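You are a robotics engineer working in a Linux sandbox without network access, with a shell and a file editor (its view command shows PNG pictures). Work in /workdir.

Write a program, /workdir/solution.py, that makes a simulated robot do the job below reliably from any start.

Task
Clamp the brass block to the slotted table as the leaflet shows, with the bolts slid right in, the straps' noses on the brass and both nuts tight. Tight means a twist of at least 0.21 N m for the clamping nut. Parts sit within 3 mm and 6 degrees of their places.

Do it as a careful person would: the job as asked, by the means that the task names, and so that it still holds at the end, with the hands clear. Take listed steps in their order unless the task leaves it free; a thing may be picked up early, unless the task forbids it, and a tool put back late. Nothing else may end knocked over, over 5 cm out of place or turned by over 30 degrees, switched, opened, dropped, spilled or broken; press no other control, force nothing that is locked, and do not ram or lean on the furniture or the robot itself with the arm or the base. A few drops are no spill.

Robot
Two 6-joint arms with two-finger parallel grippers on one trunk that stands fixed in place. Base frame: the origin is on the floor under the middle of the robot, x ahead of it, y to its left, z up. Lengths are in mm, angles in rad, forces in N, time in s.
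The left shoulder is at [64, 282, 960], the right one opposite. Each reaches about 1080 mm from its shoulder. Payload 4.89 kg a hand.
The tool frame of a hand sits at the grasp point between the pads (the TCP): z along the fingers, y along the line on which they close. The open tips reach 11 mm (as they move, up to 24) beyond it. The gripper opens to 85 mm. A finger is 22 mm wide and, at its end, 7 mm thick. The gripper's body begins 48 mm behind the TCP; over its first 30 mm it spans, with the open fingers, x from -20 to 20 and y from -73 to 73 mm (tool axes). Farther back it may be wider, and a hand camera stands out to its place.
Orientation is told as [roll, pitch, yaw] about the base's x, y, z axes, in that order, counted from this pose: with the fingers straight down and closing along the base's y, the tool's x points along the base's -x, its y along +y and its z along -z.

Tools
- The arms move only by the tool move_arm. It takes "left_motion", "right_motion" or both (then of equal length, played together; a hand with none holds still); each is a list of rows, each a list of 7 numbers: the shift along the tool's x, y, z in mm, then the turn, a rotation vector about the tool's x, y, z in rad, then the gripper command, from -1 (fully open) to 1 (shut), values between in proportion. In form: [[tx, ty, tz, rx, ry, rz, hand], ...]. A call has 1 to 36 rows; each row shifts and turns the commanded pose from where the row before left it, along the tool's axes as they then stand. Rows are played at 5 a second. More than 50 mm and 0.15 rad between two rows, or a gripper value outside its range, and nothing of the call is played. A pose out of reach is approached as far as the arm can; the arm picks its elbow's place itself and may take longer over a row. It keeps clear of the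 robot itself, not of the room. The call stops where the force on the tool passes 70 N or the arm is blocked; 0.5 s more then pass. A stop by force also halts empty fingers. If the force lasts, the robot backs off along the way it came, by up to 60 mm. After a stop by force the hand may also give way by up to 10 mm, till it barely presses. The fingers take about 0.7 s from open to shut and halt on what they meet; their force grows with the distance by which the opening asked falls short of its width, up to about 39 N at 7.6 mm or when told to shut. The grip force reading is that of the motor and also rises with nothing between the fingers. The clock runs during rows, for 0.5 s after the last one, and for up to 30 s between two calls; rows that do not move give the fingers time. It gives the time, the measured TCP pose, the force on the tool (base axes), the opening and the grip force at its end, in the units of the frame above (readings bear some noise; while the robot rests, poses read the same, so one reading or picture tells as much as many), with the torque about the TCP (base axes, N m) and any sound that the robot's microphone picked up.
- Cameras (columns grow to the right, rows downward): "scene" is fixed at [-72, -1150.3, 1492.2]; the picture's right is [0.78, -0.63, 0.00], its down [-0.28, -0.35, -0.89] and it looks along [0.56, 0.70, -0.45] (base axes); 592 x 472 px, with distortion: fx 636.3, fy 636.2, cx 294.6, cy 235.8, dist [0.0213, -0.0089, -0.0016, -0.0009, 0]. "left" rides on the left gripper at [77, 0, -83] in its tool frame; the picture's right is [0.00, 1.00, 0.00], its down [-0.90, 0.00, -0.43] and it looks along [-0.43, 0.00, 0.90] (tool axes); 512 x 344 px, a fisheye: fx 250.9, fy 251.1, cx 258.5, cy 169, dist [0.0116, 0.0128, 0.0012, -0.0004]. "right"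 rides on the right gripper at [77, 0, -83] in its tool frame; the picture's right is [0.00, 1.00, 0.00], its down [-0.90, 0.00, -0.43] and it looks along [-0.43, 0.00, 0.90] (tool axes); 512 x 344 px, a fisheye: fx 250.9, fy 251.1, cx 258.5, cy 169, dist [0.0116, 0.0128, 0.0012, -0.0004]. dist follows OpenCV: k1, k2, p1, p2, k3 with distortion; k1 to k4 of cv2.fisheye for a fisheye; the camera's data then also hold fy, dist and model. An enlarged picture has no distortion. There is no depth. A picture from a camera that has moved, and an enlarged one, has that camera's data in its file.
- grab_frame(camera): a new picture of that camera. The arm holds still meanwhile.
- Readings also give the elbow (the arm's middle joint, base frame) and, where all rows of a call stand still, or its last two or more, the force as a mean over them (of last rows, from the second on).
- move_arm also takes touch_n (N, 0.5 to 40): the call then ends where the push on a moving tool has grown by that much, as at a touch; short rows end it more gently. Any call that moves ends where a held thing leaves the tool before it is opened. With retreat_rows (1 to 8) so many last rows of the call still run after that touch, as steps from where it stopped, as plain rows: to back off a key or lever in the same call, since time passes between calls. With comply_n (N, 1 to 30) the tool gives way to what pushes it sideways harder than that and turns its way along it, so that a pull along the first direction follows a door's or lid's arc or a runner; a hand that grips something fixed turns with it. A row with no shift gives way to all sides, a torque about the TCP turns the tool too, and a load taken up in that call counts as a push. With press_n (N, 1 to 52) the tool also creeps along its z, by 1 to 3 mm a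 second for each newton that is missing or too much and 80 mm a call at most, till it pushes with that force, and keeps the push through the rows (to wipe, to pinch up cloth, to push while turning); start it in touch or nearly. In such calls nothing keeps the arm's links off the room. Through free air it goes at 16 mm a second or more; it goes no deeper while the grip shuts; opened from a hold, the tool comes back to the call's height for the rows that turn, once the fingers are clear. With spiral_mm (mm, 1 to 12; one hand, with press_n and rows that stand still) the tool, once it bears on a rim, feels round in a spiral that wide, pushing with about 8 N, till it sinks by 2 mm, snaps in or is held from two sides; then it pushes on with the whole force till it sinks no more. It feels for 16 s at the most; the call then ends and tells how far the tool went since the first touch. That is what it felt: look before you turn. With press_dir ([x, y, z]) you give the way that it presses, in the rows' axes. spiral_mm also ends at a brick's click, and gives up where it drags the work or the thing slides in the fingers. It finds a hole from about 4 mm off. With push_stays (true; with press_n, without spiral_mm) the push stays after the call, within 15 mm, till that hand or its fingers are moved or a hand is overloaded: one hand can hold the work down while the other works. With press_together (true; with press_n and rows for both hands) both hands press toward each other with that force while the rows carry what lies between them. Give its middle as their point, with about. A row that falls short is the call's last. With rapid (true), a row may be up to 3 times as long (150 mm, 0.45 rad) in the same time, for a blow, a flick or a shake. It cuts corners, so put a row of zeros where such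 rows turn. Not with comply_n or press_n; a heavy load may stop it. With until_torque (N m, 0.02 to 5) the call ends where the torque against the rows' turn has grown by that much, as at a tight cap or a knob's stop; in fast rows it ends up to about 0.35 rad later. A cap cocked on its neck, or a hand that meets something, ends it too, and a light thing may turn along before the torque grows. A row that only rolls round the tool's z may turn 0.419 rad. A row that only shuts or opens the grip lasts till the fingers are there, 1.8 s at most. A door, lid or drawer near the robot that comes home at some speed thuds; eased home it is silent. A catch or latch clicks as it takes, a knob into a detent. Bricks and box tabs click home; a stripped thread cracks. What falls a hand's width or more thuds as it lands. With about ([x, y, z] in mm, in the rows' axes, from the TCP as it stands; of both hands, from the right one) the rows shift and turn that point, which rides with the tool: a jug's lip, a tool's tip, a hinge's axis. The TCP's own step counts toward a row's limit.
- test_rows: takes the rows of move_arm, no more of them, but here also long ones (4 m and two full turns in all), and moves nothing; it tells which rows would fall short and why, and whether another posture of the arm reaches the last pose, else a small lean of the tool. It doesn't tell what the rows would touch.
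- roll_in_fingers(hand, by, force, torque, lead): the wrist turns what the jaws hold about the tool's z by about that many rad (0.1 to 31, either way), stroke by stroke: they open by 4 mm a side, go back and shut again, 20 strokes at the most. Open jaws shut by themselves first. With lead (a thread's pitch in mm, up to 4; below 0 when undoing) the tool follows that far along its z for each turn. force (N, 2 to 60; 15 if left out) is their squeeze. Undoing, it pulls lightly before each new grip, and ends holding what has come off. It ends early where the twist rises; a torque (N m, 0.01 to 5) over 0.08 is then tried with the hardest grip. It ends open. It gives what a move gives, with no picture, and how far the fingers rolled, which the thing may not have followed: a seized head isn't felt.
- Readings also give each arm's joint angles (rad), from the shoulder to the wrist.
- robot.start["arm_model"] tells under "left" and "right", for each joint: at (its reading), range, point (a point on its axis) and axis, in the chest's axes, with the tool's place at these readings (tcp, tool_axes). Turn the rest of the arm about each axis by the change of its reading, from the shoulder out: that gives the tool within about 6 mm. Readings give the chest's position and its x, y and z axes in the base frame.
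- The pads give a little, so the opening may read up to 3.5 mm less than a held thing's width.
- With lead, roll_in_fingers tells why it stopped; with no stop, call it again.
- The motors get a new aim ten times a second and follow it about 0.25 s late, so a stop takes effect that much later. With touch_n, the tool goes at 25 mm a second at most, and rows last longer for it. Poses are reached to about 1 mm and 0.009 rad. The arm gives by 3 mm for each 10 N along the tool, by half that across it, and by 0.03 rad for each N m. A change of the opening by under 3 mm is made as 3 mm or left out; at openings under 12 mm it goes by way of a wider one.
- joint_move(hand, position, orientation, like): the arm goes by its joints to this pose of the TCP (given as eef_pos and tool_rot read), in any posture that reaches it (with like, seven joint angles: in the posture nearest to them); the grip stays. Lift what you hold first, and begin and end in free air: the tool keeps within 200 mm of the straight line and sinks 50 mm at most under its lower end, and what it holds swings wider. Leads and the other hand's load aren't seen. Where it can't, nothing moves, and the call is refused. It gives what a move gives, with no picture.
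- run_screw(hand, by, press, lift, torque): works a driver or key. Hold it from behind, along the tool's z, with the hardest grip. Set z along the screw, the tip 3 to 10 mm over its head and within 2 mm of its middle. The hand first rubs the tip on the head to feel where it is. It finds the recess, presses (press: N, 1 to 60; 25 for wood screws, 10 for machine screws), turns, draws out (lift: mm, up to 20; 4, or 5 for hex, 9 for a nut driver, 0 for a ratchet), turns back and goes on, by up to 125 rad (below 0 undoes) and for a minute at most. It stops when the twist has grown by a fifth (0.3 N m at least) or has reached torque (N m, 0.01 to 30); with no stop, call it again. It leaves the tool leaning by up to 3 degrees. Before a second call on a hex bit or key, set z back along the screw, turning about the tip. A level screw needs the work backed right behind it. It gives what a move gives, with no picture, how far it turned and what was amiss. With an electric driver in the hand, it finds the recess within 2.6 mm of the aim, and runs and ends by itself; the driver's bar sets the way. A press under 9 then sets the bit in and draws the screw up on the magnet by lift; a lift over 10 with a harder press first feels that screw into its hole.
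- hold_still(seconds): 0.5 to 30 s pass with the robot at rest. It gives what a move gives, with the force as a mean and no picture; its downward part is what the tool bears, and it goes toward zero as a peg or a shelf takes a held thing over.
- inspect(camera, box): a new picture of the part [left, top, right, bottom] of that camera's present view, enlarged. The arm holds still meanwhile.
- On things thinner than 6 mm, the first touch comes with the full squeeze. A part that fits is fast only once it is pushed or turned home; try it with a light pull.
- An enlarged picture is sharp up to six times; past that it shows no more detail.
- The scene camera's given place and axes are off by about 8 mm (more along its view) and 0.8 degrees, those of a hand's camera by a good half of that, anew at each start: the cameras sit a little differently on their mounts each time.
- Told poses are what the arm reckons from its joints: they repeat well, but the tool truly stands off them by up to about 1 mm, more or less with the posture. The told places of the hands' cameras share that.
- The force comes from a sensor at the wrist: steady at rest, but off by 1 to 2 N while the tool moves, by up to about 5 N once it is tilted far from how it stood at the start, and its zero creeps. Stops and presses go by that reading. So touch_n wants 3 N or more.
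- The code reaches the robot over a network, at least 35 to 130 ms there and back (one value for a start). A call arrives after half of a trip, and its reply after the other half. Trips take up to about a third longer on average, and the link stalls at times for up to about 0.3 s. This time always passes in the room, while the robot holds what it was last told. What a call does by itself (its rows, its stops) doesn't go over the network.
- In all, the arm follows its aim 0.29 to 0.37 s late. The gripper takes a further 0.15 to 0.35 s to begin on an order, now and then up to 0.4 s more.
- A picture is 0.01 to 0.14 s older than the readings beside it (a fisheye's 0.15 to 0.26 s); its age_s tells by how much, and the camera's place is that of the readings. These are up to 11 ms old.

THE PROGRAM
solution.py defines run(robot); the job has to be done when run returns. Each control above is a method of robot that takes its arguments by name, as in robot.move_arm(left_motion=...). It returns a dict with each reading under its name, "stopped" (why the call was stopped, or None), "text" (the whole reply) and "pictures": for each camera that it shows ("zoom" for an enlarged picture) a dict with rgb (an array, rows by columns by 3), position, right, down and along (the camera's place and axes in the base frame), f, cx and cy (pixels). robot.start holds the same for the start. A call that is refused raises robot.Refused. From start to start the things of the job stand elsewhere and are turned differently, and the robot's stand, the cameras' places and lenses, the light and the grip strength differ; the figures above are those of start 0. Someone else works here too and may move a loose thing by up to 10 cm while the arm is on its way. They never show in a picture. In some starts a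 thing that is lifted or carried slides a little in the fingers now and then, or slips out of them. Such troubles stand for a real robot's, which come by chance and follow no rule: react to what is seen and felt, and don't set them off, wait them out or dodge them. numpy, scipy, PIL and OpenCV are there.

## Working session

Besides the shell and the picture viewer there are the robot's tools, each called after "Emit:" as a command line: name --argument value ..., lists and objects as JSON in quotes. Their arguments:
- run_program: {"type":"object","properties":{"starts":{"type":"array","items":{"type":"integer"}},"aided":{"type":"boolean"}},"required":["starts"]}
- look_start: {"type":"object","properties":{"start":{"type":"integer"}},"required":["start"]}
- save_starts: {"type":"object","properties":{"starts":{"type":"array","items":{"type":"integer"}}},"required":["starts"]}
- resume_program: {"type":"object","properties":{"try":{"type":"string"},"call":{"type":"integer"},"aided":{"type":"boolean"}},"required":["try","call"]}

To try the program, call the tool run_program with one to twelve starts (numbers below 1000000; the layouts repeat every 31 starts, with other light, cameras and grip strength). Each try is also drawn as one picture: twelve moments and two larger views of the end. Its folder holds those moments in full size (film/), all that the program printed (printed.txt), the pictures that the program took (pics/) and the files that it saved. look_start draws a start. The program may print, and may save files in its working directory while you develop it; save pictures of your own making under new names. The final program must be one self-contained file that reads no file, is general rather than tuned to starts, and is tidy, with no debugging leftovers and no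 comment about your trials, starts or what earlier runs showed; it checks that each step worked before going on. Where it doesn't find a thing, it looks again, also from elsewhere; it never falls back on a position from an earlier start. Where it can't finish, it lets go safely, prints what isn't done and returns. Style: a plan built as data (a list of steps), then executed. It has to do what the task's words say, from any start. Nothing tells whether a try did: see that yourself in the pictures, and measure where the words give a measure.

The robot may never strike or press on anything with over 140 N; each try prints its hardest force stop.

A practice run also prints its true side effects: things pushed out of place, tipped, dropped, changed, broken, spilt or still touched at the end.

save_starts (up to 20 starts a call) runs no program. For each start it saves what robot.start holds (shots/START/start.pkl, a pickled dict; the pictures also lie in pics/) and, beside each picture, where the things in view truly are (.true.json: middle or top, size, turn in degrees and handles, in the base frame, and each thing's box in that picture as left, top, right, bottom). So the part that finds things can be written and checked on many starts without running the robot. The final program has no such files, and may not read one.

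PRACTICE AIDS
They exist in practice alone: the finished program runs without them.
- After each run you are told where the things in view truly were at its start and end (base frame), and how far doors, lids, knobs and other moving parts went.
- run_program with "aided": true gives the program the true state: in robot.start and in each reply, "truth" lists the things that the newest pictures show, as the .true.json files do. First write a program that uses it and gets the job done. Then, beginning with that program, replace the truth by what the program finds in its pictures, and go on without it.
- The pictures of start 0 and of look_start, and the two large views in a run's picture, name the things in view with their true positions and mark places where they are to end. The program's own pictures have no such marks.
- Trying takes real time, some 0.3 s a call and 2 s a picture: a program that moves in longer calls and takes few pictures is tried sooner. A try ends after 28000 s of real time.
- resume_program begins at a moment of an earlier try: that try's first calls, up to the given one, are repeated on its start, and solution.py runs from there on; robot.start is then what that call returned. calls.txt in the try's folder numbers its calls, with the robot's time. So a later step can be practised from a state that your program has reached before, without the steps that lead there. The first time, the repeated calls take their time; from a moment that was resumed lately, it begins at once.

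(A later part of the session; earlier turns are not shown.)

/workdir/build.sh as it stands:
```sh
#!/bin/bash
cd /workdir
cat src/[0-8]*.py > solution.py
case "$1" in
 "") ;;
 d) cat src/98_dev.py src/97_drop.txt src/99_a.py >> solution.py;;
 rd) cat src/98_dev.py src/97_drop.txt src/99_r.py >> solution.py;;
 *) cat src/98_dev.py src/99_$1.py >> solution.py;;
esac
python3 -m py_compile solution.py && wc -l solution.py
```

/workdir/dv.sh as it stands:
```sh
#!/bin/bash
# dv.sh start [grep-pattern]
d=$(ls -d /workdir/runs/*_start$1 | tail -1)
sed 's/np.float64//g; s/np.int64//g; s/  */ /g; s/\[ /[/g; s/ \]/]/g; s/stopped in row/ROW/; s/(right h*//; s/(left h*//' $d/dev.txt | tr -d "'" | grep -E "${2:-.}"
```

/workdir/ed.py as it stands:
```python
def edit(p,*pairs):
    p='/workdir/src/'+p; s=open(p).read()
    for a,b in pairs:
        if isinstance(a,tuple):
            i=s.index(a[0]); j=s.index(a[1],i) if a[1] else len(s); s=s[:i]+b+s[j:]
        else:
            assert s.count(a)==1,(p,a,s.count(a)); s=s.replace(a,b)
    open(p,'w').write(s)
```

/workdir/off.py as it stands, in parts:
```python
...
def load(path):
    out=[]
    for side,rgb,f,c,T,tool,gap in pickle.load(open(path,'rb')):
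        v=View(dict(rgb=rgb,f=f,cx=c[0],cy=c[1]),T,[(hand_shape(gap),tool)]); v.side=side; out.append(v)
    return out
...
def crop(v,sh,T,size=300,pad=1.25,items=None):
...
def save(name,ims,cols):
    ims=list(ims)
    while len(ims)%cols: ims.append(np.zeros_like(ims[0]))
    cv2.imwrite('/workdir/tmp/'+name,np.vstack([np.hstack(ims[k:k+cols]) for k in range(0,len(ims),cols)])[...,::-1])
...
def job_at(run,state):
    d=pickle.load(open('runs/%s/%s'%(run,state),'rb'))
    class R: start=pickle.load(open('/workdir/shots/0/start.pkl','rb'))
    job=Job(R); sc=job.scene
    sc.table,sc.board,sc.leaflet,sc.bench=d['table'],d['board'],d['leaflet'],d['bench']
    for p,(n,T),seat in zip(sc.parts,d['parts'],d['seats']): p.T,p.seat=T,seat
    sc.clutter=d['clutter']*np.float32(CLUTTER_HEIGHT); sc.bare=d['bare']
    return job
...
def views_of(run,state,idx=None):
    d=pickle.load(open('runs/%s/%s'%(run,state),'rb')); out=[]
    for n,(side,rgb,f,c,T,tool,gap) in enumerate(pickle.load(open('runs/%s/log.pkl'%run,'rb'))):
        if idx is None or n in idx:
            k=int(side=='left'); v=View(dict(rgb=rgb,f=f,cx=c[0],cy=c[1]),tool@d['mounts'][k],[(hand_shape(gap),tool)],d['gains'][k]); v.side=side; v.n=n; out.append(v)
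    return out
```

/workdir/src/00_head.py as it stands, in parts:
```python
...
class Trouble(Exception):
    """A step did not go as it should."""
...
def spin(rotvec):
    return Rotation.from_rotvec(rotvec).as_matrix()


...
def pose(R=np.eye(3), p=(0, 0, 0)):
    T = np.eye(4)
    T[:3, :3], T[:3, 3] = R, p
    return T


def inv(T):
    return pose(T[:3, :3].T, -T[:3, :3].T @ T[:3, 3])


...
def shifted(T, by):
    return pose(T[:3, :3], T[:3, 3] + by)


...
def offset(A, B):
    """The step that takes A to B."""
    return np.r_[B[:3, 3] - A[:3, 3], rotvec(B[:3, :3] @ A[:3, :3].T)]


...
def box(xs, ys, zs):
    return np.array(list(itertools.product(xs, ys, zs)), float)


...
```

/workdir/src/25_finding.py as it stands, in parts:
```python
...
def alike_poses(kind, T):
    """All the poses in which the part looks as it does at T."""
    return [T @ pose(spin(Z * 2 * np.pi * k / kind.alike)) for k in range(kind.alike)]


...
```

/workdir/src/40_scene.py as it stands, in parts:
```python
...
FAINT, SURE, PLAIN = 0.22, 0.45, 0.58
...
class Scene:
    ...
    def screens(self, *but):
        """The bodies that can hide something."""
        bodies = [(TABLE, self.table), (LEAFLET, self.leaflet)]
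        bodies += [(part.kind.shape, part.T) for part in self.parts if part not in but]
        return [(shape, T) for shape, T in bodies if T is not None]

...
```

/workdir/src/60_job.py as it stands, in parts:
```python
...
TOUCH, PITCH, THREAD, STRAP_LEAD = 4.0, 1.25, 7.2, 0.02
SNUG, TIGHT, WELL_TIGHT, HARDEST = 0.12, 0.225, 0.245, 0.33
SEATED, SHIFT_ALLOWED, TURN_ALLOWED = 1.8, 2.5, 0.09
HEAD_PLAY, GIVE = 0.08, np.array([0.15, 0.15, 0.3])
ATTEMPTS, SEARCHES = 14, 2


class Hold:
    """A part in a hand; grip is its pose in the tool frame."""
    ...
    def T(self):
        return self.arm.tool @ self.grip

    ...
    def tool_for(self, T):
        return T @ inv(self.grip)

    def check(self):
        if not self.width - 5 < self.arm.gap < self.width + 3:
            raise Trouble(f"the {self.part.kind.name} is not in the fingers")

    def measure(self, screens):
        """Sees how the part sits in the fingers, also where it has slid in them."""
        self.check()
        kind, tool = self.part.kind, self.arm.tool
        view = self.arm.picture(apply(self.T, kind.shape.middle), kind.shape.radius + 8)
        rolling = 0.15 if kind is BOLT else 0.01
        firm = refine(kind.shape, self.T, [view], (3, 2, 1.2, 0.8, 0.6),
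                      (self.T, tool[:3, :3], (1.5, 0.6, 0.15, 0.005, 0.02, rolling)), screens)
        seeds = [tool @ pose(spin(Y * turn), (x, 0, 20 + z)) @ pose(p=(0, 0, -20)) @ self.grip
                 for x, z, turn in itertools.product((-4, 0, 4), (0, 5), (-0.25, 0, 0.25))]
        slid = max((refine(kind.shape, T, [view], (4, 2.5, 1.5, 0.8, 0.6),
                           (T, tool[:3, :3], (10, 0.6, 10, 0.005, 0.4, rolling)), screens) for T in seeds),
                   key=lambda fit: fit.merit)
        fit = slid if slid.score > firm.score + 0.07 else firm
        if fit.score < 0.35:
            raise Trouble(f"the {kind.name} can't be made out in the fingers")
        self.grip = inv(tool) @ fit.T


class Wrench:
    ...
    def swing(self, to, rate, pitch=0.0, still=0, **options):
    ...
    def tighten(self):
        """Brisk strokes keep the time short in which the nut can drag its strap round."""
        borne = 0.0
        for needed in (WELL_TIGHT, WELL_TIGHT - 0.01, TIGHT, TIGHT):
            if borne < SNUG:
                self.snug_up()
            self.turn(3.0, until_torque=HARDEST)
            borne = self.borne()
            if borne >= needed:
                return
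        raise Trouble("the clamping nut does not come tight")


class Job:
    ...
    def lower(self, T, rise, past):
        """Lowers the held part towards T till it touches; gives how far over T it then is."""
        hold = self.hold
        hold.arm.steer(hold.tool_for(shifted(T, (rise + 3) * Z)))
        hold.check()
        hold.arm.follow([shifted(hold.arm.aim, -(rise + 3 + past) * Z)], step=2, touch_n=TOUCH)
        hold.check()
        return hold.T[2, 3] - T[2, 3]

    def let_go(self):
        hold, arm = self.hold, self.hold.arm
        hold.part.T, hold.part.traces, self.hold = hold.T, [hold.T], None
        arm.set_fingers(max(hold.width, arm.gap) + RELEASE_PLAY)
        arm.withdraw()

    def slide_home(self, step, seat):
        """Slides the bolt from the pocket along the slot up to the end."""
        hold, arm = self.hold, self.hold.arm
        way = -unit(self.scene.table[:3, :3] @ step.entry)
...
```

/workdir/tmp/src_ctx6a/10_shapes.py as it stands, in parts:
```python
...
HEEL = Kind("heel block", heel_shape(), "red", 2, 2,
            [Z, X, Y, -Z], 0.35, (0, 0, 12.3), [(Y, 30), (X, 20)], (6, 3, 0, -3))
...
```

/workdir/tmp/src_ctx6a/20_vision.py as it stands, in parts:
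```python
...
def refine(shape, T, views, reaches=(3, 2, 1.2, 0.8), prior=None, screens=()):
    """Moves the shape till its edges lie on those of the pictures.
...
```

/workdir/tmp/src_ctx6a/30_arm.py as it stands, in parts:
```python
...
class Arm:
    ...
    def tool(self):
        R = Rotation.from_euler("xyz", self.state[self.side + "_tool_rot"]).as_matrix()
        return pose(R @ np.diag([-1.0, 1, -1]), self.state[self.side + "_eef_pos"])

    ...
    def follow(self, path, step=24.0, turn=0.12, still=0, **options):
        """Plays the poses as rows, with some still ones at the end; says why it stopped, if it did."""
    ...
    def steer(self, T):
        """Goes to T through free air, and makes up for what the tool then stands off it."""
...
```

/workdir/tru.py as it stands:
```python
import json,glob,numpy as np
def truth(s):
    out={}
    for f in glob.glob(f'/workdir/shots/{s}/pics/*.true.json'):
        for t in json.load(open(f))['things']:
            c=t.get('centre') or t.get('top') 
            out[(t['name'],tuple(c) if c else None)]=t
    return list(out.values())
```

View /workdir/runs/032_start36/film.png

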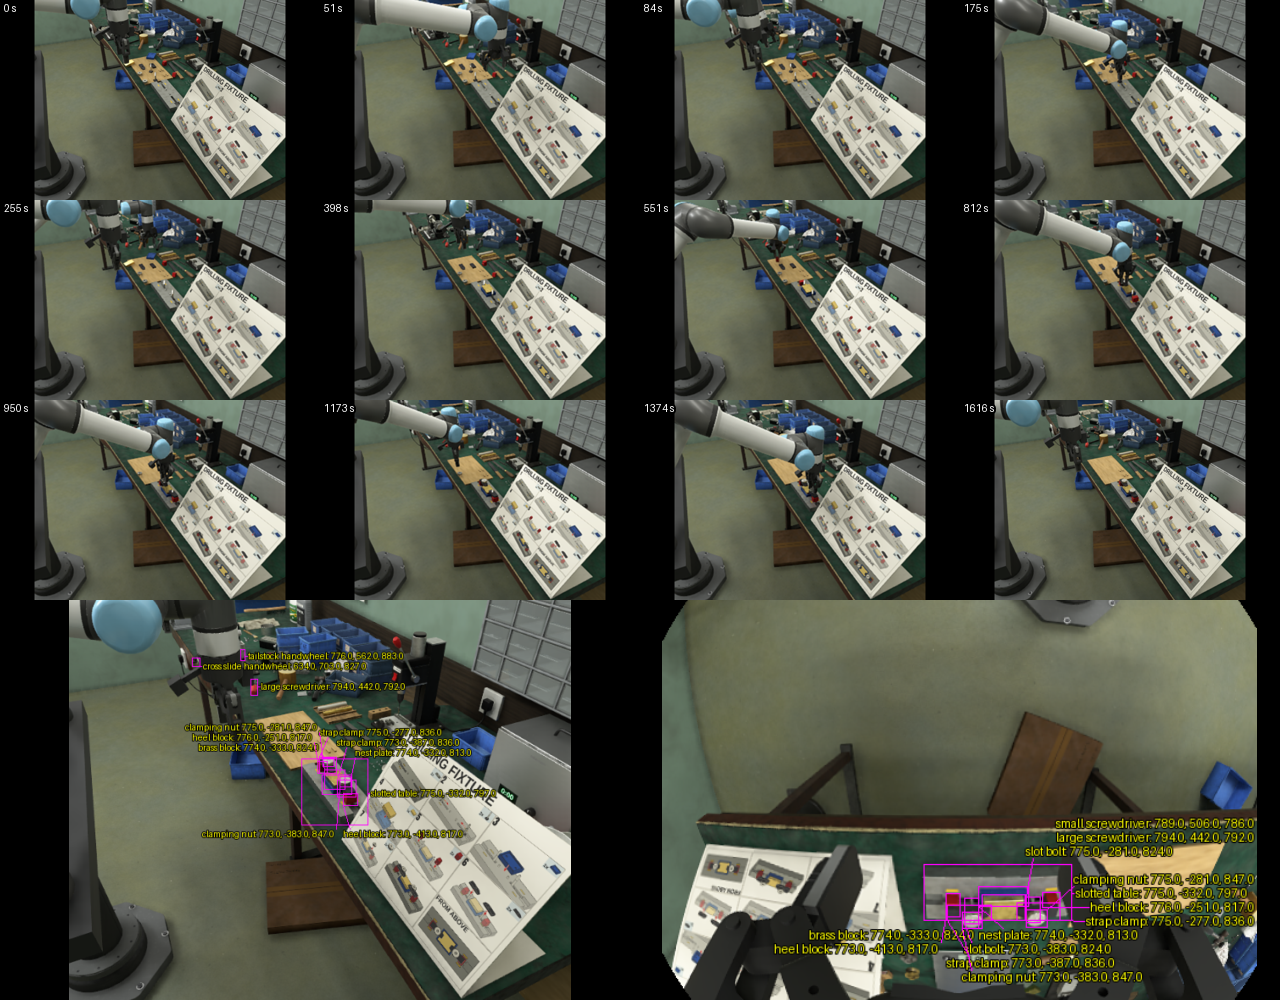

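```bash
cd /workdir; cat vw.py tl.py | head -40; ./dv.sh 44 | grep -B12 -A8 "slid too far" | cut -c1-190;  ./dv.sh 36 '^( from_| study| measure|==|!!)' | sed -n 22,48p | cut -c1-170
```

```text
"""vw.py run 'n n n' cols [size]: raw views"""
import sys,pickle,glob,numpy as np,cv2
d=sorted(glob.glob('/workdir/runs/'+sys.argv[1]))[-1]; L=pickle.load(open(d+'/log.pkl','rb')); size=int(sys.argv[4]) if len(sys.argv)>4 else 320
ims=[]
for n in map(int,sys.argv[2].split()):
    im=L[n][1]; o=np.zeros((512,512,3),np.uint8); o[:im.shape[0],:im.shape[1]]=im[:512,:512]; o=cv2.resize(o,(size,size),interpolation=cv2.INTER_AREA); cv2.putText(o,str(n),(3,12),0,.45,(255,255,0)); ims.append(o)
cols=int(sys.argv[3])
while len(ims)%cols: ims.append(np.zeros_like(ims[0]))
cv2.imwrite('/workdir/tmp/v.png',np.vstack([np.hstack(ims[k:k+cols]) for k in range(0,len(ims),cols)])[...,::-1])
"""tl.py run 'v v v' cols: fit tiles by view number"""
import sys,numpy as np,cv2,glob,re
d=sorted(glob.glob('/workdir/runs/'+sys.argv[1]))[-1]; t=np.load(d+'/tiles.npy')
vs=[int(m.group(1)) for m in re.finditer(r'^  (?:pick|measure|sight|resting|examine|review) v(\d+)',open(d+'/dev.txt').read(),re.M)]
want=[int(v) for v in sys.argv[2].split()]; cols=int(sys.argv[3]) if len(sys.argv)>3 else 4
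ims=[t[i] for i,v in enumerate(vs) if v in want]
while len(ims)%cols: ims.append(np.zeros_like(ims[0]))
cv2.imwrite('/workdir/tmp/t.png',np.vstack([np.hstack(ims[k:k+cols]) for k in range(0,len(ims),cols)])[...,::-1]); print(len(t))
== lay the first strap on call 389 t 794.7
 resting v80 0.40/0.32 at [895.25 94.98 787.4] moved [0.41 0. 0.] [0. -0. -0.41]
 study strap v80 [0.86] 1s OK [895.2 90.5 792.3] [0. -0. 1.] 
 from_rest (4.2, left, stage, [770. -162. 778.] up 1.0, slant 15, 24, 38)
 pick v82 0.68/0.41 at [895.12 93.22 787.87] moved [-0.13 -1.76 0.47] [0. 0.12 0.44]
 #401 l 3 miss [0.9 -0.1 0.29] [6 1 2] z 844.9 F [-0.2 -1.7 -0.4] gap 38.0
 #402 l 3 miss [1.15 0.4 0.89] [-2 0 3] z 845.9 F [0.3 -1.4 -1.3] gap 38.0
 #403 l 11 {touch_n: 5.0} miss [0.23 -0.12 -0.2] [-7 -1 1] z 814.2 F [-0.2 -1.2 -0.8] gap 38.0
 #404 l 1 miss [0.33 0.18 1.1] [-7 -2 1] z 815.5 F [0. -1. 2.4] gap 23.9
 measure v83 0.59/0.43 at [768.84 -161.1 829.28] moved [-0.09 0.22 0.01] [0.02 -0.81 -0.11]
 measure [10.11 0.17 23.27]
 from_hand None
!! TROUBLE the strap clamp has slid too far in the fingers call 408
 #411 l 36 {touch_n: 4.0} miss [0.08 0.1 0.5] [-1 -3 -1] z 811.8 F [-1.1 0.4 0.4] gap 23.9
 #412 l 5 {touch_n: 4.0} ROW 5  miss [-0.12 0.2 -0.07] [0 -7 -2] z 806.4 F [-0.6 0.1 1.6] gap 23.9
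 #413 l 1 miss [-0.02 0.3 -0.07] [-5 0 -3] z 806.4 F [-1. -0.2 0.9] gap 30.4
 review v84 0.93/0.84 at [869.48 -254.63 804.38] moved [-0.61 2.86 -0.] [0. 0. 0.06]
 review v85 0.95/0.90 at [869.26 -256.67 804.38] moved [-0.83 0.83 -0.] [-0. 0. 0.1]
 review v86 0.92/0.81 at [870.49 -257.8 804.38] moved [0.4 -0.31 -0.] [-0. -0. 0.02]
 review v87 0.91/0.80 at [869.78 -254.51 804.38] moved [-0.31 2.99 -0.] [0. 0. 0.01]
 review v88 0.95/0.90 at [868.98 -256.53 804.38] moved [-1.11 0.96 -0.] [-0. 0. 0.11]
 from_rest (2.4, right, final, [774. -333. 822.] up 1.0, slant 15, 44, 58)
 measure v41 0.60/0.07 at [774.93 -331.45 876.38] moved [1.05 1.36 0.34] [-0.39 0.02 -0.03]
 measure [-1.52 0.05 28.05]
 from_hand (1.3, right, final, [774. -333. 822.] up 1.0, slant 17, 44, 50)
== stand the first heel block at its marks call 194 t 382.6
 study heel v50 [0.81, 0.81] 2s OK [898.5 -170.4 793.4] [0. -0.39 0.92] 
 study heel v54 [0.8, 0.82] 2s OK [898.6 -170.4 793.4] [0. -0.39 0.92] 
 from_rest (7.7, right, final, [776. -250. 804.] up 1.0, slant 23, 20, 34)
 measure v59 0.90/0.85 at [775.36 -249.88 857.1] moved [-0.06 0.01 -0.] [-0. 1.13 0.03]
 measure [5.32 0.11 35.69]
== stand the second heel block at its marks call 259 t 489.5
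 study heel v62 [0.75, 0.74] 2s OK [909. -8.5 792.9] [-0. 1. 0.] 
 from_rest (10.6, right, stage, [751. 91. 802.] up 0.0, slant 105, 20, 34)
 measure v67 0.22/0.13 at [750.64 90.02 851.4] moved [-0.57 -1.21 -0.35] [-1.29 0.78 -0.03]
 measure [16.55 0.32 22.24]
 from_hand (9.5, right, stage, [751. 91. 802.] up 0.0, slant 99, 20, 26)
!! TROUBLE something is in the way of setting the heel block down call 285
== stand the second heel block at its marks call 310 t 608.4
 study heel v74 [0.82, 0.79] 2s OK [780. -76.4 801.9] [0. 1. 0.] 
 from_rest (6.6, left, stage, [760. -118. 791.] up 1.0, slant 45, 20, 34)
 measure v79 0.52/0.36 at [761. -117.77 841.] moved [0.27 0.18 -0.01] [0.21 0.18 0.01]
 measure [10.9 0.4 23.08]
 from_hand (4.4, left, stage, [760. -118. 791.] up 1.0, slant 44, 20, 26)
== stand the second heel block at its marks call 343 t 683.1
 study heel v80 [0.81] 1s OK [760.3 -120.7 801.2] [0. -0. 1.] 
 from_rest (0.2, right, final, [773. -414. 804.] up 1.0, slant 0, 30, 44)
 measure v83 0.84/0.78 at [771.92 -414.25 857.51] moved [-0.23 0.04 -0.04] [-0.19 0.05 0.3]
```

```bash
cd /workdir; python3 vw.py 032_start36 '66 67 74' 3 400; python3 - <<'E'
import pickle,numpy as np
print(open('/workdir/off.py').read()[:2500])
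E
```

```text
"""offline helpers"""
import pickle,sys,time,glob
import numpy as np,cv2
np.set_printoptions(precision=2,suppress=True,linewidth=200)
src=''.join(open(f).read() for f in sorted(glob.glob('/workdir/src/[0-8]*.py')))
open('/workdir/tmp/lib.py','w').write(src)
sys.path.insert(0,'/workdir/tmp')
from lib import *
from tru import truth
def load(path):
    out=[]
    for side,rgb,f,c,T,tool,gap in pickle.load(open(path,'rb')):
        v=View(dict(rgb=rgb,f=f,cx=c[0],cy=c[1]),T,[(hand_shape(gap),tool)]); v.side=side; out.append(v)
    return out
def draw(v,items,im=None):
    im=np.clip(v.rgb,0,255).astype(np.uint8).copy() if im is None else im
    for sh,T in items:
        _,px,_=v.outline(sh,T)
        for p in np.rint(px).astype(int): im[p[1],p[0]]=(0,255,255)
    return im
def crop(v,sh,T,size=300,pad=1.25,items=None):
    c=v.project(apply(T,sh.middle)[None])[0]; r=sh.radius*v.scale(T[:3,3])*pad; k=size/(2*r)
    M=np.array([[k,0,size/2-k*c[0]],[0,k,size/2-k*c[1]]])
    im=cv2.warpAffine(np.clip(v.rgb,0,255).astype(np.uint8),M,(size,size),flags=cv2.INTER_CUBIC)
    for s2,T2 in (items or [(sh,T)]):
        _,px,_=v.outline(s2,T2)
        for p in np.rint(px*k+M[:,2]).astype(int):
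            if 0<=p[0]<size and 0<=p[1]<size: im[p[1],p[0]]=(0,255,255)
    return im
def save(name,ims,cols):
    ims=list(ims)
    while len(ims)%cols: ims.append(np.zeros_like(ims[0]))
    cv2.imwrite('/workdir/tmp/'+name,np.vstack([np.hstack(ims[k:k+cols]) for k in range(0,len(ims),cols)])[...,::-1])
def scene(run):
    d=pickle.load(open(run+'/scene.pkl','rb')); sc=Scene.__new__(Scene)
    sc.table,sc.board,sc.leaflet,sc.bench=d['table'],d['board'],d['leaflet'],d['bench']
    sc.parts=[]
    for n,T in d['parts']:
        p=Part(next(k for k in KINDS if k.name==n)); p.T=T; sc.parts.append(p)
    sc.clutter=d['clutter']*np.float32(CLUTTER_HEIGHT); sc.bare=d['bare']
    class R: start=pickle.load(open('/workdir/shots/0/start.pkl','rb'))
    sc.arms=Arm(R,'right'),Arm(R,'left')
    for a,m in zip(sc.arms,d['mounts']): a.mount=m
    return sc
def job_at(run,state):
    d=pickle.load(open('runs/%s/%s'%(run,state),'rb'))
    class R: start=pickle.load(open('/workdir/shots/0/start.pkl','rb'))
    job=Job(R); sc=job.scene
    sc.table,sc.board,sc.leaflet,sc.bench=d['table'],d['board'],d['leaflet'],d['bench']
    for p,(n,T),seat in zip(sc.parts,d['parts'],d['seats']): p.T,p.seat=T,seat
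    sc.clutter=d['clutter']*np.float32(CLUTTER_HEIGHT); sc.bare=d['bare']
    return job
def stable(s
```

View /workdir/tmp/v.png

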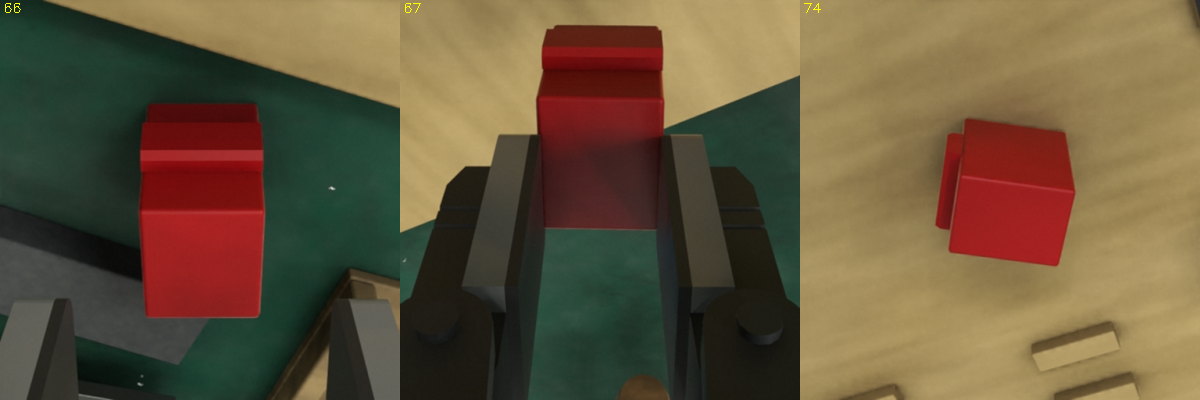

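```bash
cd /workdir; sed -n '/^def stable/,$p' off.py; cat > t16.py <<'E'
from off import *
run='032_start36'
job=job_at(run,'state259.pkl'); sc=job.scene
L=pickle.load(open('runs/%s/log.pkl'%run,'rb'))
vs=views_of(run,'state259.pkl',[66,67])
part=[p for p in sc.parts if p.kind is HEEL and p.seat is None][0]
print(part.T)
v66,v67=vs
# pose at pick
best=max((refine(HEEL.shape,T,[v66],(4,3,2,1.2,.8)) for T in alike_poses(HEEL,part.T)),key=lambda f:f.score); print(best.score,best.T)
tool66=L[66][5]; tool=L[67][5]
grip=inv(tool66@pose(p=(0,0,50)))@best.T; print('grip',grip)
kind=HEEL; view=v67; screens=sc.screens(part); rolling=.01
def go(xs,zs,ts):
    t=time.process_time()
    seeds=[tool @ pose(spin(Y * turn), (x, 0, 20 + z)) @ pose(p=(0, 0, -20)) @ grip for x,z,turn in itertools.product(xs,zs,ts)]
    fits=[refine(kind.shape, T, [view], (4, 2.5, 1.5, 0.8, 0.6),(T, tool[:3, :3], (10, 0.6, 10, 0.005, 0.4, rolling)), screens) for T in seeds]
    fits.sort(key=lambda f:-f.merit)
    for f in fits[:4]: print('%.2f %.1f'%(f.score,f.merit),offset(grip,inv(tool)@f.T),(inv(tool)@f.T)[:3,3])
    print('%.1fs'%(time.process_time()-t)); return fits[0]
a=go((-4,0,4),(0,5),(-.25,0,.25)); b=go((-8,-4,0,4,8),(0,5,10,15),(-.5,-.25,0,.25,.5))
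save('v.png',[crop(view,kind.shape,T,400,1.5) for T in (tool@grip,a.T,b.T)],3)
E
python3 t16.py
```

```text
def stable(shape):
    """(up direction, basin radius) of the hull's stable faces"""
    h=ConvexHull(shape.corners); out=[]
    P=np.array(list(itertools.product(*[np.linspace(a,b,25) for a,b in zip(shape.corners.min(0),shape.corners.max(0))])))
    com=P[shape.outside(P)<=0].mean(0)
    for e in np.unique(h.equations.round(3),axis=0):
        on=shape.corners[np.abs(shape.corners@e[:3]+e[3])<.05]; R=aligning(e[:3],Z)
        try: h2=ConvexHull((on@R.T)[:,:2])
        except Exception: continue
        m=-(h2.equations[:,:2]@(R@com)[:2]+h2.equations[:,2]).max(); ht=-(com@e[:3]+e[3])
        if m>0: out.append((-e[:3],np.degrees(np.arctan2(m,ht))))
    return out
def views_of(run,state,idx=None):
    d=pickle.load(open('runs/%s/%s'%(run,state),'rb')); out=[]
    for n,(side,rgb,f,c,T,tool,gap) in enumerate(pickle.load(open('runs/%s/log.pkl'%run,'rb'))):
        if idx is None or n in idx:
            k=int(side=='left'); v=View(dict(rgb=rgb,f=f,cx=c[0],cy=c[1]),tool@d['mounts'][k],[(hand_shape(gap),tool)],d['gains'][k]); v.side=side; v.n=n; out.append(v)
    return out
[[ -0.34  -0.03   0.94 899.65]
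 [  0.94   0.     0.34 -12.01]
 [ -0.01   1.     0.02 795.58]
 [  0.     0.     0.     1.  ]]
0.8085818598819322 [[ -0.34  -0.01   0.94 899.19]
 [  0.94  -0.     0.34 -12.04]
 [  0.     1.     0.01 792.88]
 [  0.     0.     0.     1.  ]]
grip [[ 0.   -0.25 -0.97 12.18]
 [ 1.    0.    0.   -0.31]
 [ 0.   -0.97  0.25 14.88]
 [ 0.    0.    0.    1.  ]]
0.42 14.9 [ 4.54  0.67  7.07  0.   -0.09  0.  ] [16.72  0.36 21.95]
0.41 12.7 [ 1.23  0.41  3.61 -0.    0.36  0.  ] [13.42  0.1  18.48]
0.39 10.7 [ 4.84 -0.07 -3.19 -0.    0.14  0.  ] [17.02 -0.38 11.69]
0.40 10.7 [ 4.38  0.   -2.4  -0.    0.14  0.  ] [16.56 -0.31 12.48]
0.3s
0.69 64.0 [ 4.76  0.34 22.12 -0.   -0.28  0.01] [16.94  0.03 37.  ]
0.69 63.9 [ 4.81  0.35 22.01 -0.   -0.28  0.01] [16.99  0.04 36.89]
0.69 63.9 [ 4.8   0.35 22.03 -0.   -0.28  0.01] [16.98  0.04 36.91]
0.69 63.9 [ 4.81  0.34 22.01 -0.   -0.28  0.01] [16.99  0.03 36.89]
1.8s
```

View /workdir/tmp/v.png

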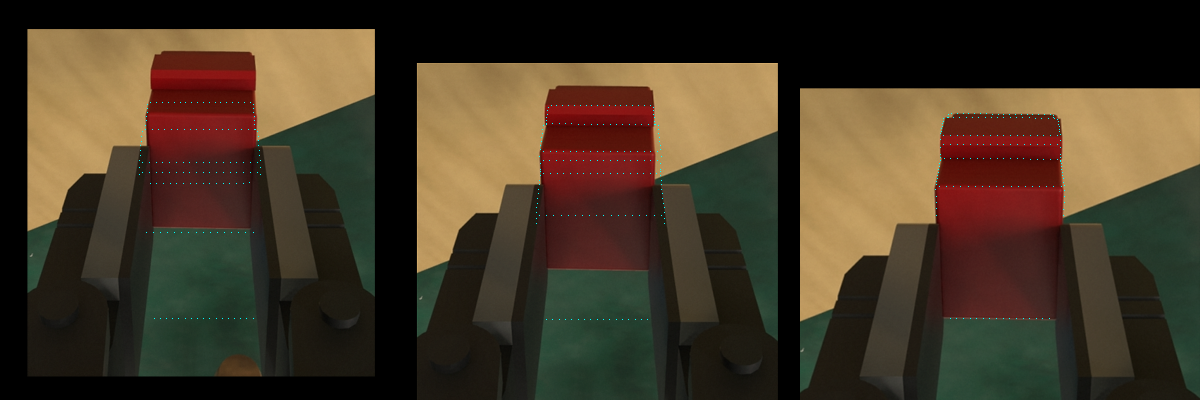

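```bash
cd /workdir; ./dv.sh 36 '^(== screw| swing| borne| from_rest|!!)' | sed -n '/== screw/,$p' | cut -c1-130 | awk '{a[NR]=$0} END{for(i=1;i<=NR;i++) print a[i]}' | sed 's/{until_torque:/{ut/; s/{still: 2}/st/; s/grip //' | head -90
```

```text
== screw the first nut tight call 443 t 868.5
 from_rest (0.0, right, final, [776. -282. 839.] up 1.0, slant 0, 29, 43)
 swing {ut 0.12} 3.00 0.04 [2. 1.8 1.7] 41.0 30.0
 swing {ut 0.12} 3.00 0.04 [-0.7 2. 2.4] 41.0 29.2
 swing {ut 0.12} 3.00 0.07 [0. 2.5 3.] 39.9 29.2
 swing {ut 0.12} 3.00 0.06 [-0.4 3.3 2.7] 41.0 30.0
 swing {ut 0.12} 3.00 0.01 [1.2 2.2 2.7] 40.5 30.0
 swing {ut 0.12} 3.00 0.06 [-0.8 2.8 0.1] 40.4 29.2
 swing {ut 0.12} 3.00 0.03 [2.2 2.2 1.7] 40.6 29.6
 swing {ut 0.12} 3.00 0.06 [-0.5 1.3 3.] 41.0 30.0
 swing {ut 0.12} 3.00 0.05 [-0.6 2.9 2.8] 40.6 29.6
 swing {ut 0.12} 3.00 0.06 [-0.8 2.7 3.2] 40.7 29.2
 swing {ut 0.12} 3.00 0.05 [-0.2 3.1 2.3] 40.6 29.6
 swing {ut 0.12} 3.00 0.02 [-1. 2.8 2.6] 40.4 30.0
 swing {ut 0.12} STOP 2.79 -0.07 [0.6 0.7 0.] 41.0 28.8
 swing st 1.20 -0.01 [3.3 -0.4 0.1] 40.6 30.0
 swing st -0.00 0.01 [1.2 -0.7 0.2] 41.1 29.2
 swing st 0.08 0.02 [0.5 -0.6 0.5] 41.0 29.2
 swing {ut 0.15} STOP 1.70 -0.2 [-3.8 0.1 -0.3] 40.9 29.2
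 swing {ut 0.33} STOP 0.34 -0.33 [1.7 0.5 0.4] 40.5 28.8
 swing st 0.05 0.27 [-2.6 1.4 0.3] 40.5 30.0
 swing st 0.09 0.26 [-0.2 2.2 0.5] 41.4 30.0
 swing st 0.14 0.23 [0.5 3.3 0.2] 40.9 30.0
 swing st 0.18 0.2 [-0.5 2.3 0.] 40.8 30.0
 swing st 0.23 0.17 [0.6 3.2 0.3] 40.5 29.6
 swing st 0.27 0.13 [-0.6 4.6 -0.2] 40.7 29.6
 swing st 0.32 0.02 [-2.4 1.4 0.4] 40.2 29.2
 swing st 0.36 0.2 [0.2 4.1 0.2] 40.9 29.2
 swing st 0.41 0.28 [-0.7 4.3 0.4] 40.5 28.8
 borne 0.25 40
== screw the second nut tight call 638 t 1168.4
 from_rest (0.0, right, final, [774. -382. 839.] up 1.0, slant 0, 29, 43)
!! TROUBLE the right arm was stopped on its way (ROW 8 and): the held thing left the tool; the commanded pose is now the measured 
== screw the second nut tight call 671 t 1232.4
 from_rest (0.0, right, final, [774. -382. 839.] up 1.0, slant 0, 29, 43)
 swing {ut 0.12} 3.00 0.02 [3.4 -1.6 0.6] 40.7 29.6
 swing {ut 0.12} 3.00 0.03 [1.1 -3.6 3.5] 40.6 30.0
 swing {ut 0.12} 3.00 0.05 [3.2 -1.1 3.2] 41.1 29.2
 swing {ut 0.12} 3.00 0.04 [1.7 -3.7 0.3] 41.3 29.6
 swing {ut 0.12} 3.00 0.05 [1. -0.2 2.6] 40.5 30.0
 swing {ut 0.12} 3.00 0.03 [2.5 -0.9 3.1] 40.5 29.6
 swing {ut 0.12} 3.00 0.02 [0.6 -2.4 3.4] 40.9 29.2
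 swing {ut 0.12} 3.00 0.04 [-0.9 -2.2 0.3] 40.9 30.0
 swing {ut 0.12} 3.00 0.04 [1. -1.3 -0.3] 40.8 29.6
 swing {ut 0.12} 3.00 0.02 [-0.6 -0.4 3.7] 40.6 28.8
 swing {ut 0.12} 3.00 0.04 [1.5 -2. -0.2] 41.0 29.6
 swing {ut 0.12} 3.00 0.04 [3. -2.7 3.] 41.0 30.0
 swing {ut 0.12} STOP 2.21 -0.1 [1. 0.8 0.3] 41.1 29.2
 swing st 1.20 0.0 [0.6 -1.1 0.2] 40.9 30.0
 swing st -0.00 0.01 [1.9 -0.8 0.] 40.5 29.6
 swing st 0.08 0.0 [0.4 -0.9 0.2] 40.6 29.6
 swing {ut 0.15} 3.00 0.1 [-5.1 -1.4 -14.4] 41.2 29.6
 swing {ut 0.33} STOP 1.07 -0.27 [0.2 0.4 -0.2] 40.9 30.0
 swing st 0.05 0.15 [0.6 -0.9 0.2] 41.2 29.6
 swing st 0.09 0.07 [0.1 -0.4 0.4] 40.7 29.6
 swing st 0.14 0.04 [0.1 -1. -1.8] 40.4 29.6
 swing st 0.18 0.06 [0.7 -0.5 -2.1] 40.8 29.2
 swing st 0.23 0.17 [0.3 -0.1 -2.8] 40.7 28.8
 swing st 0.27 0.2 [0.6 0.3 -2.1] 40.7 28.8
 swing st 0.32 0.2 [-0.3 -0.2 -2.4] 40.8 28.8
 swing st 0.36 0.24 [-0.4 0.3 -2.3] 40.7 28.8
 swing st 0.41 0.22 [0.3 0.1 -2.2] 40.7 28.8
 swing st 0.45 0.24 [-0.5 -0.1 -2.] 40.8 28.8
 swing st 0.50 0.26 [0.2 -0.8 -2.6] 40.3 28.8
 swing st 0.54 0.25 [0.3 -0.3 -2.3] 40.6 28.8
 swing st 0.59 0.31 [-0.2 0.3 -2.5] 40.9 28.8
 borne 0.29 41
```

```bash
cd /workdir; python3 - <<'E'
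from ed import edit
edit('60_job.py',
('''ATTEMPTS, SEARCHES = 14, 2
''','''ATTEMPTS, SEARCHES = 14, 2
# how a part may have slid between the pads, a little or far: across the fingers, along them, and its turn
SLIDES = (box((-4, 0, 4), (0, 5), (-0.25, 0, 0.25)), box(range(-8, 9, 4), range(-5, 21, 5), np.arange(-2, 3) / 4))
'''),
(('''        firm = refine(kind.shape, self.T''','''        if fit.score < 0.35:
            raise Trouble(f"the {kind.name} can't be'''),
'''        firm = refine(kind.shape, self.T, [view], (3, 2, 1.2, 0.8, 0.6),
                      (self.T, tool[:3, :3], (1.5, 0.6, 0.15, 0.005, 0.02, rolling)), screens)
        for slides in SLIDES:
            seeds = [tool @ pose(spin(Y * turn), (x, 0, 20 + z)) @ pose(p=(0, 0, -20)) @ self.grip
                     for x, z, turn in slides]
            slid = max((refine(kind.shape, T, [view], (4, 2.5, 1.5, 0.8, 0.6),
                               (T, tool[:3, :3], (10, 0.6, 10, 0.005, 0.4, rolling)), screens) for T in seeds),
                       key=lambda fit: fit.merit)
            fit = slid if slid.score > firm.score + 0.07 else firm
            if fit.score > PLAIN:
                break
'''),
('''            self.turn(3.0, until_torque=HARDEST)
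''','''            if self.turn(3.0, until_torque=HARDEST):
                self.swing(min(self.angle + REBOUND, self.last), 0.2)
'''),
('''HEAD_PLAY, GIVE = 0.08, np.array([0.15, 0.15, 0.3])''','''HEAD_PLAY, REBOUND, GIVE = 0.08, 0.35, np.array([0.15, 0.15, 0.3])'''),
('''        """Brisk strokes keep the time short in which the nut can drag its strap round."""''',
'''        """Brisk strokes keep the time short in which the nut can drag its strap round.
        A stop by torque turns the hand back a little, which is made up for."""'''),
(('''        hold = self.hold
        hold.arm.steer(hold.tool_for(shifted(T, (rise + 3) * Z)))''','''        return hold.T[2, 3] - T[2, 3]'''),
'''        hold, arm = self.hold, self.hold.arm
        over = hold.tool_for(shifted(T, (rise + 3) * Z))
        if not arm.follow([over], step=4, turn=0.06, touch_n=TOUCH + 2):
            arm.steer(over)
            hold.check()
            arm.follow([shifted(over, -(rise + 3 + past) * Z)], step=2, touch_n=TOUCH)
        hold.check()
'''))
E
./build.sh a; cat > ck.py <<'E'
"""ck.py run_prefix: short dev summary"""
import sys,glob,re
for d in sorted(glob.glob('/workdir/runs/'+sys.argv[1]+'*')):
    t=open(d+'/dev.txt').read()
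    low=[m for m in re.findall(r'(measure|sight|pick|examine) v(\d+) ([\d.]+)/',t) if float(m[2])<.5]
    F=[max(abs(float(x)) for x in m.split()) for m in re.findall(r' F \[([^\]]*)\]',t)]
    print(d.split('/')[-1],'borne',re.findall(r'borne ([\d.]+) grip (\d+)',t),'low',[' '.join(m) for m in low],'Fmax',max(F),'spirals',t.count("{'press_n': 8.0, 'spiral"),'presses',t.count("{'press_n'"),re.findall(r'cpu (\d+)',t),'CRASH' if 'Traceback' in t else '')
E
python3 ck.py 032
```

```text
2147 solution.py
032_start33 borne [('0.28', '38'), ('0.33', '38')] low [] Fmax 16.6 spirals 0 presses 1 ['68'] 
032_start36 borne [('0.25', '40'), ('0.29', '41')] low ['pick 32 0.49', 'measure 33 0.41', 'measure 67 0.22'] Fmax 25.2 spirals 2 presses 4 ['107'] 
032_start39 borne [('0.31', '42'), ('0.25', '41')] low [] Fmax 17.8 spirals 0 presses 1 ['63'] 
032_start44 borne [('0.33', '36'), ('0.43', '36')] low [] Fmax 15.9 spirals 1 presses 5 ['127'] 
032_start46 borne [('0.27', '36'), ('0.27', '36')] low ['measure 33 0.40'] Fmax 17.7 spirals 0 presses 1 ['93'] 
032_start47 borne [('0.29', '22'), ('0.23', '22'), ('0.24', '22')] low [] Fmax 13.0 spirals 0 presses 1 ['62'] 
```

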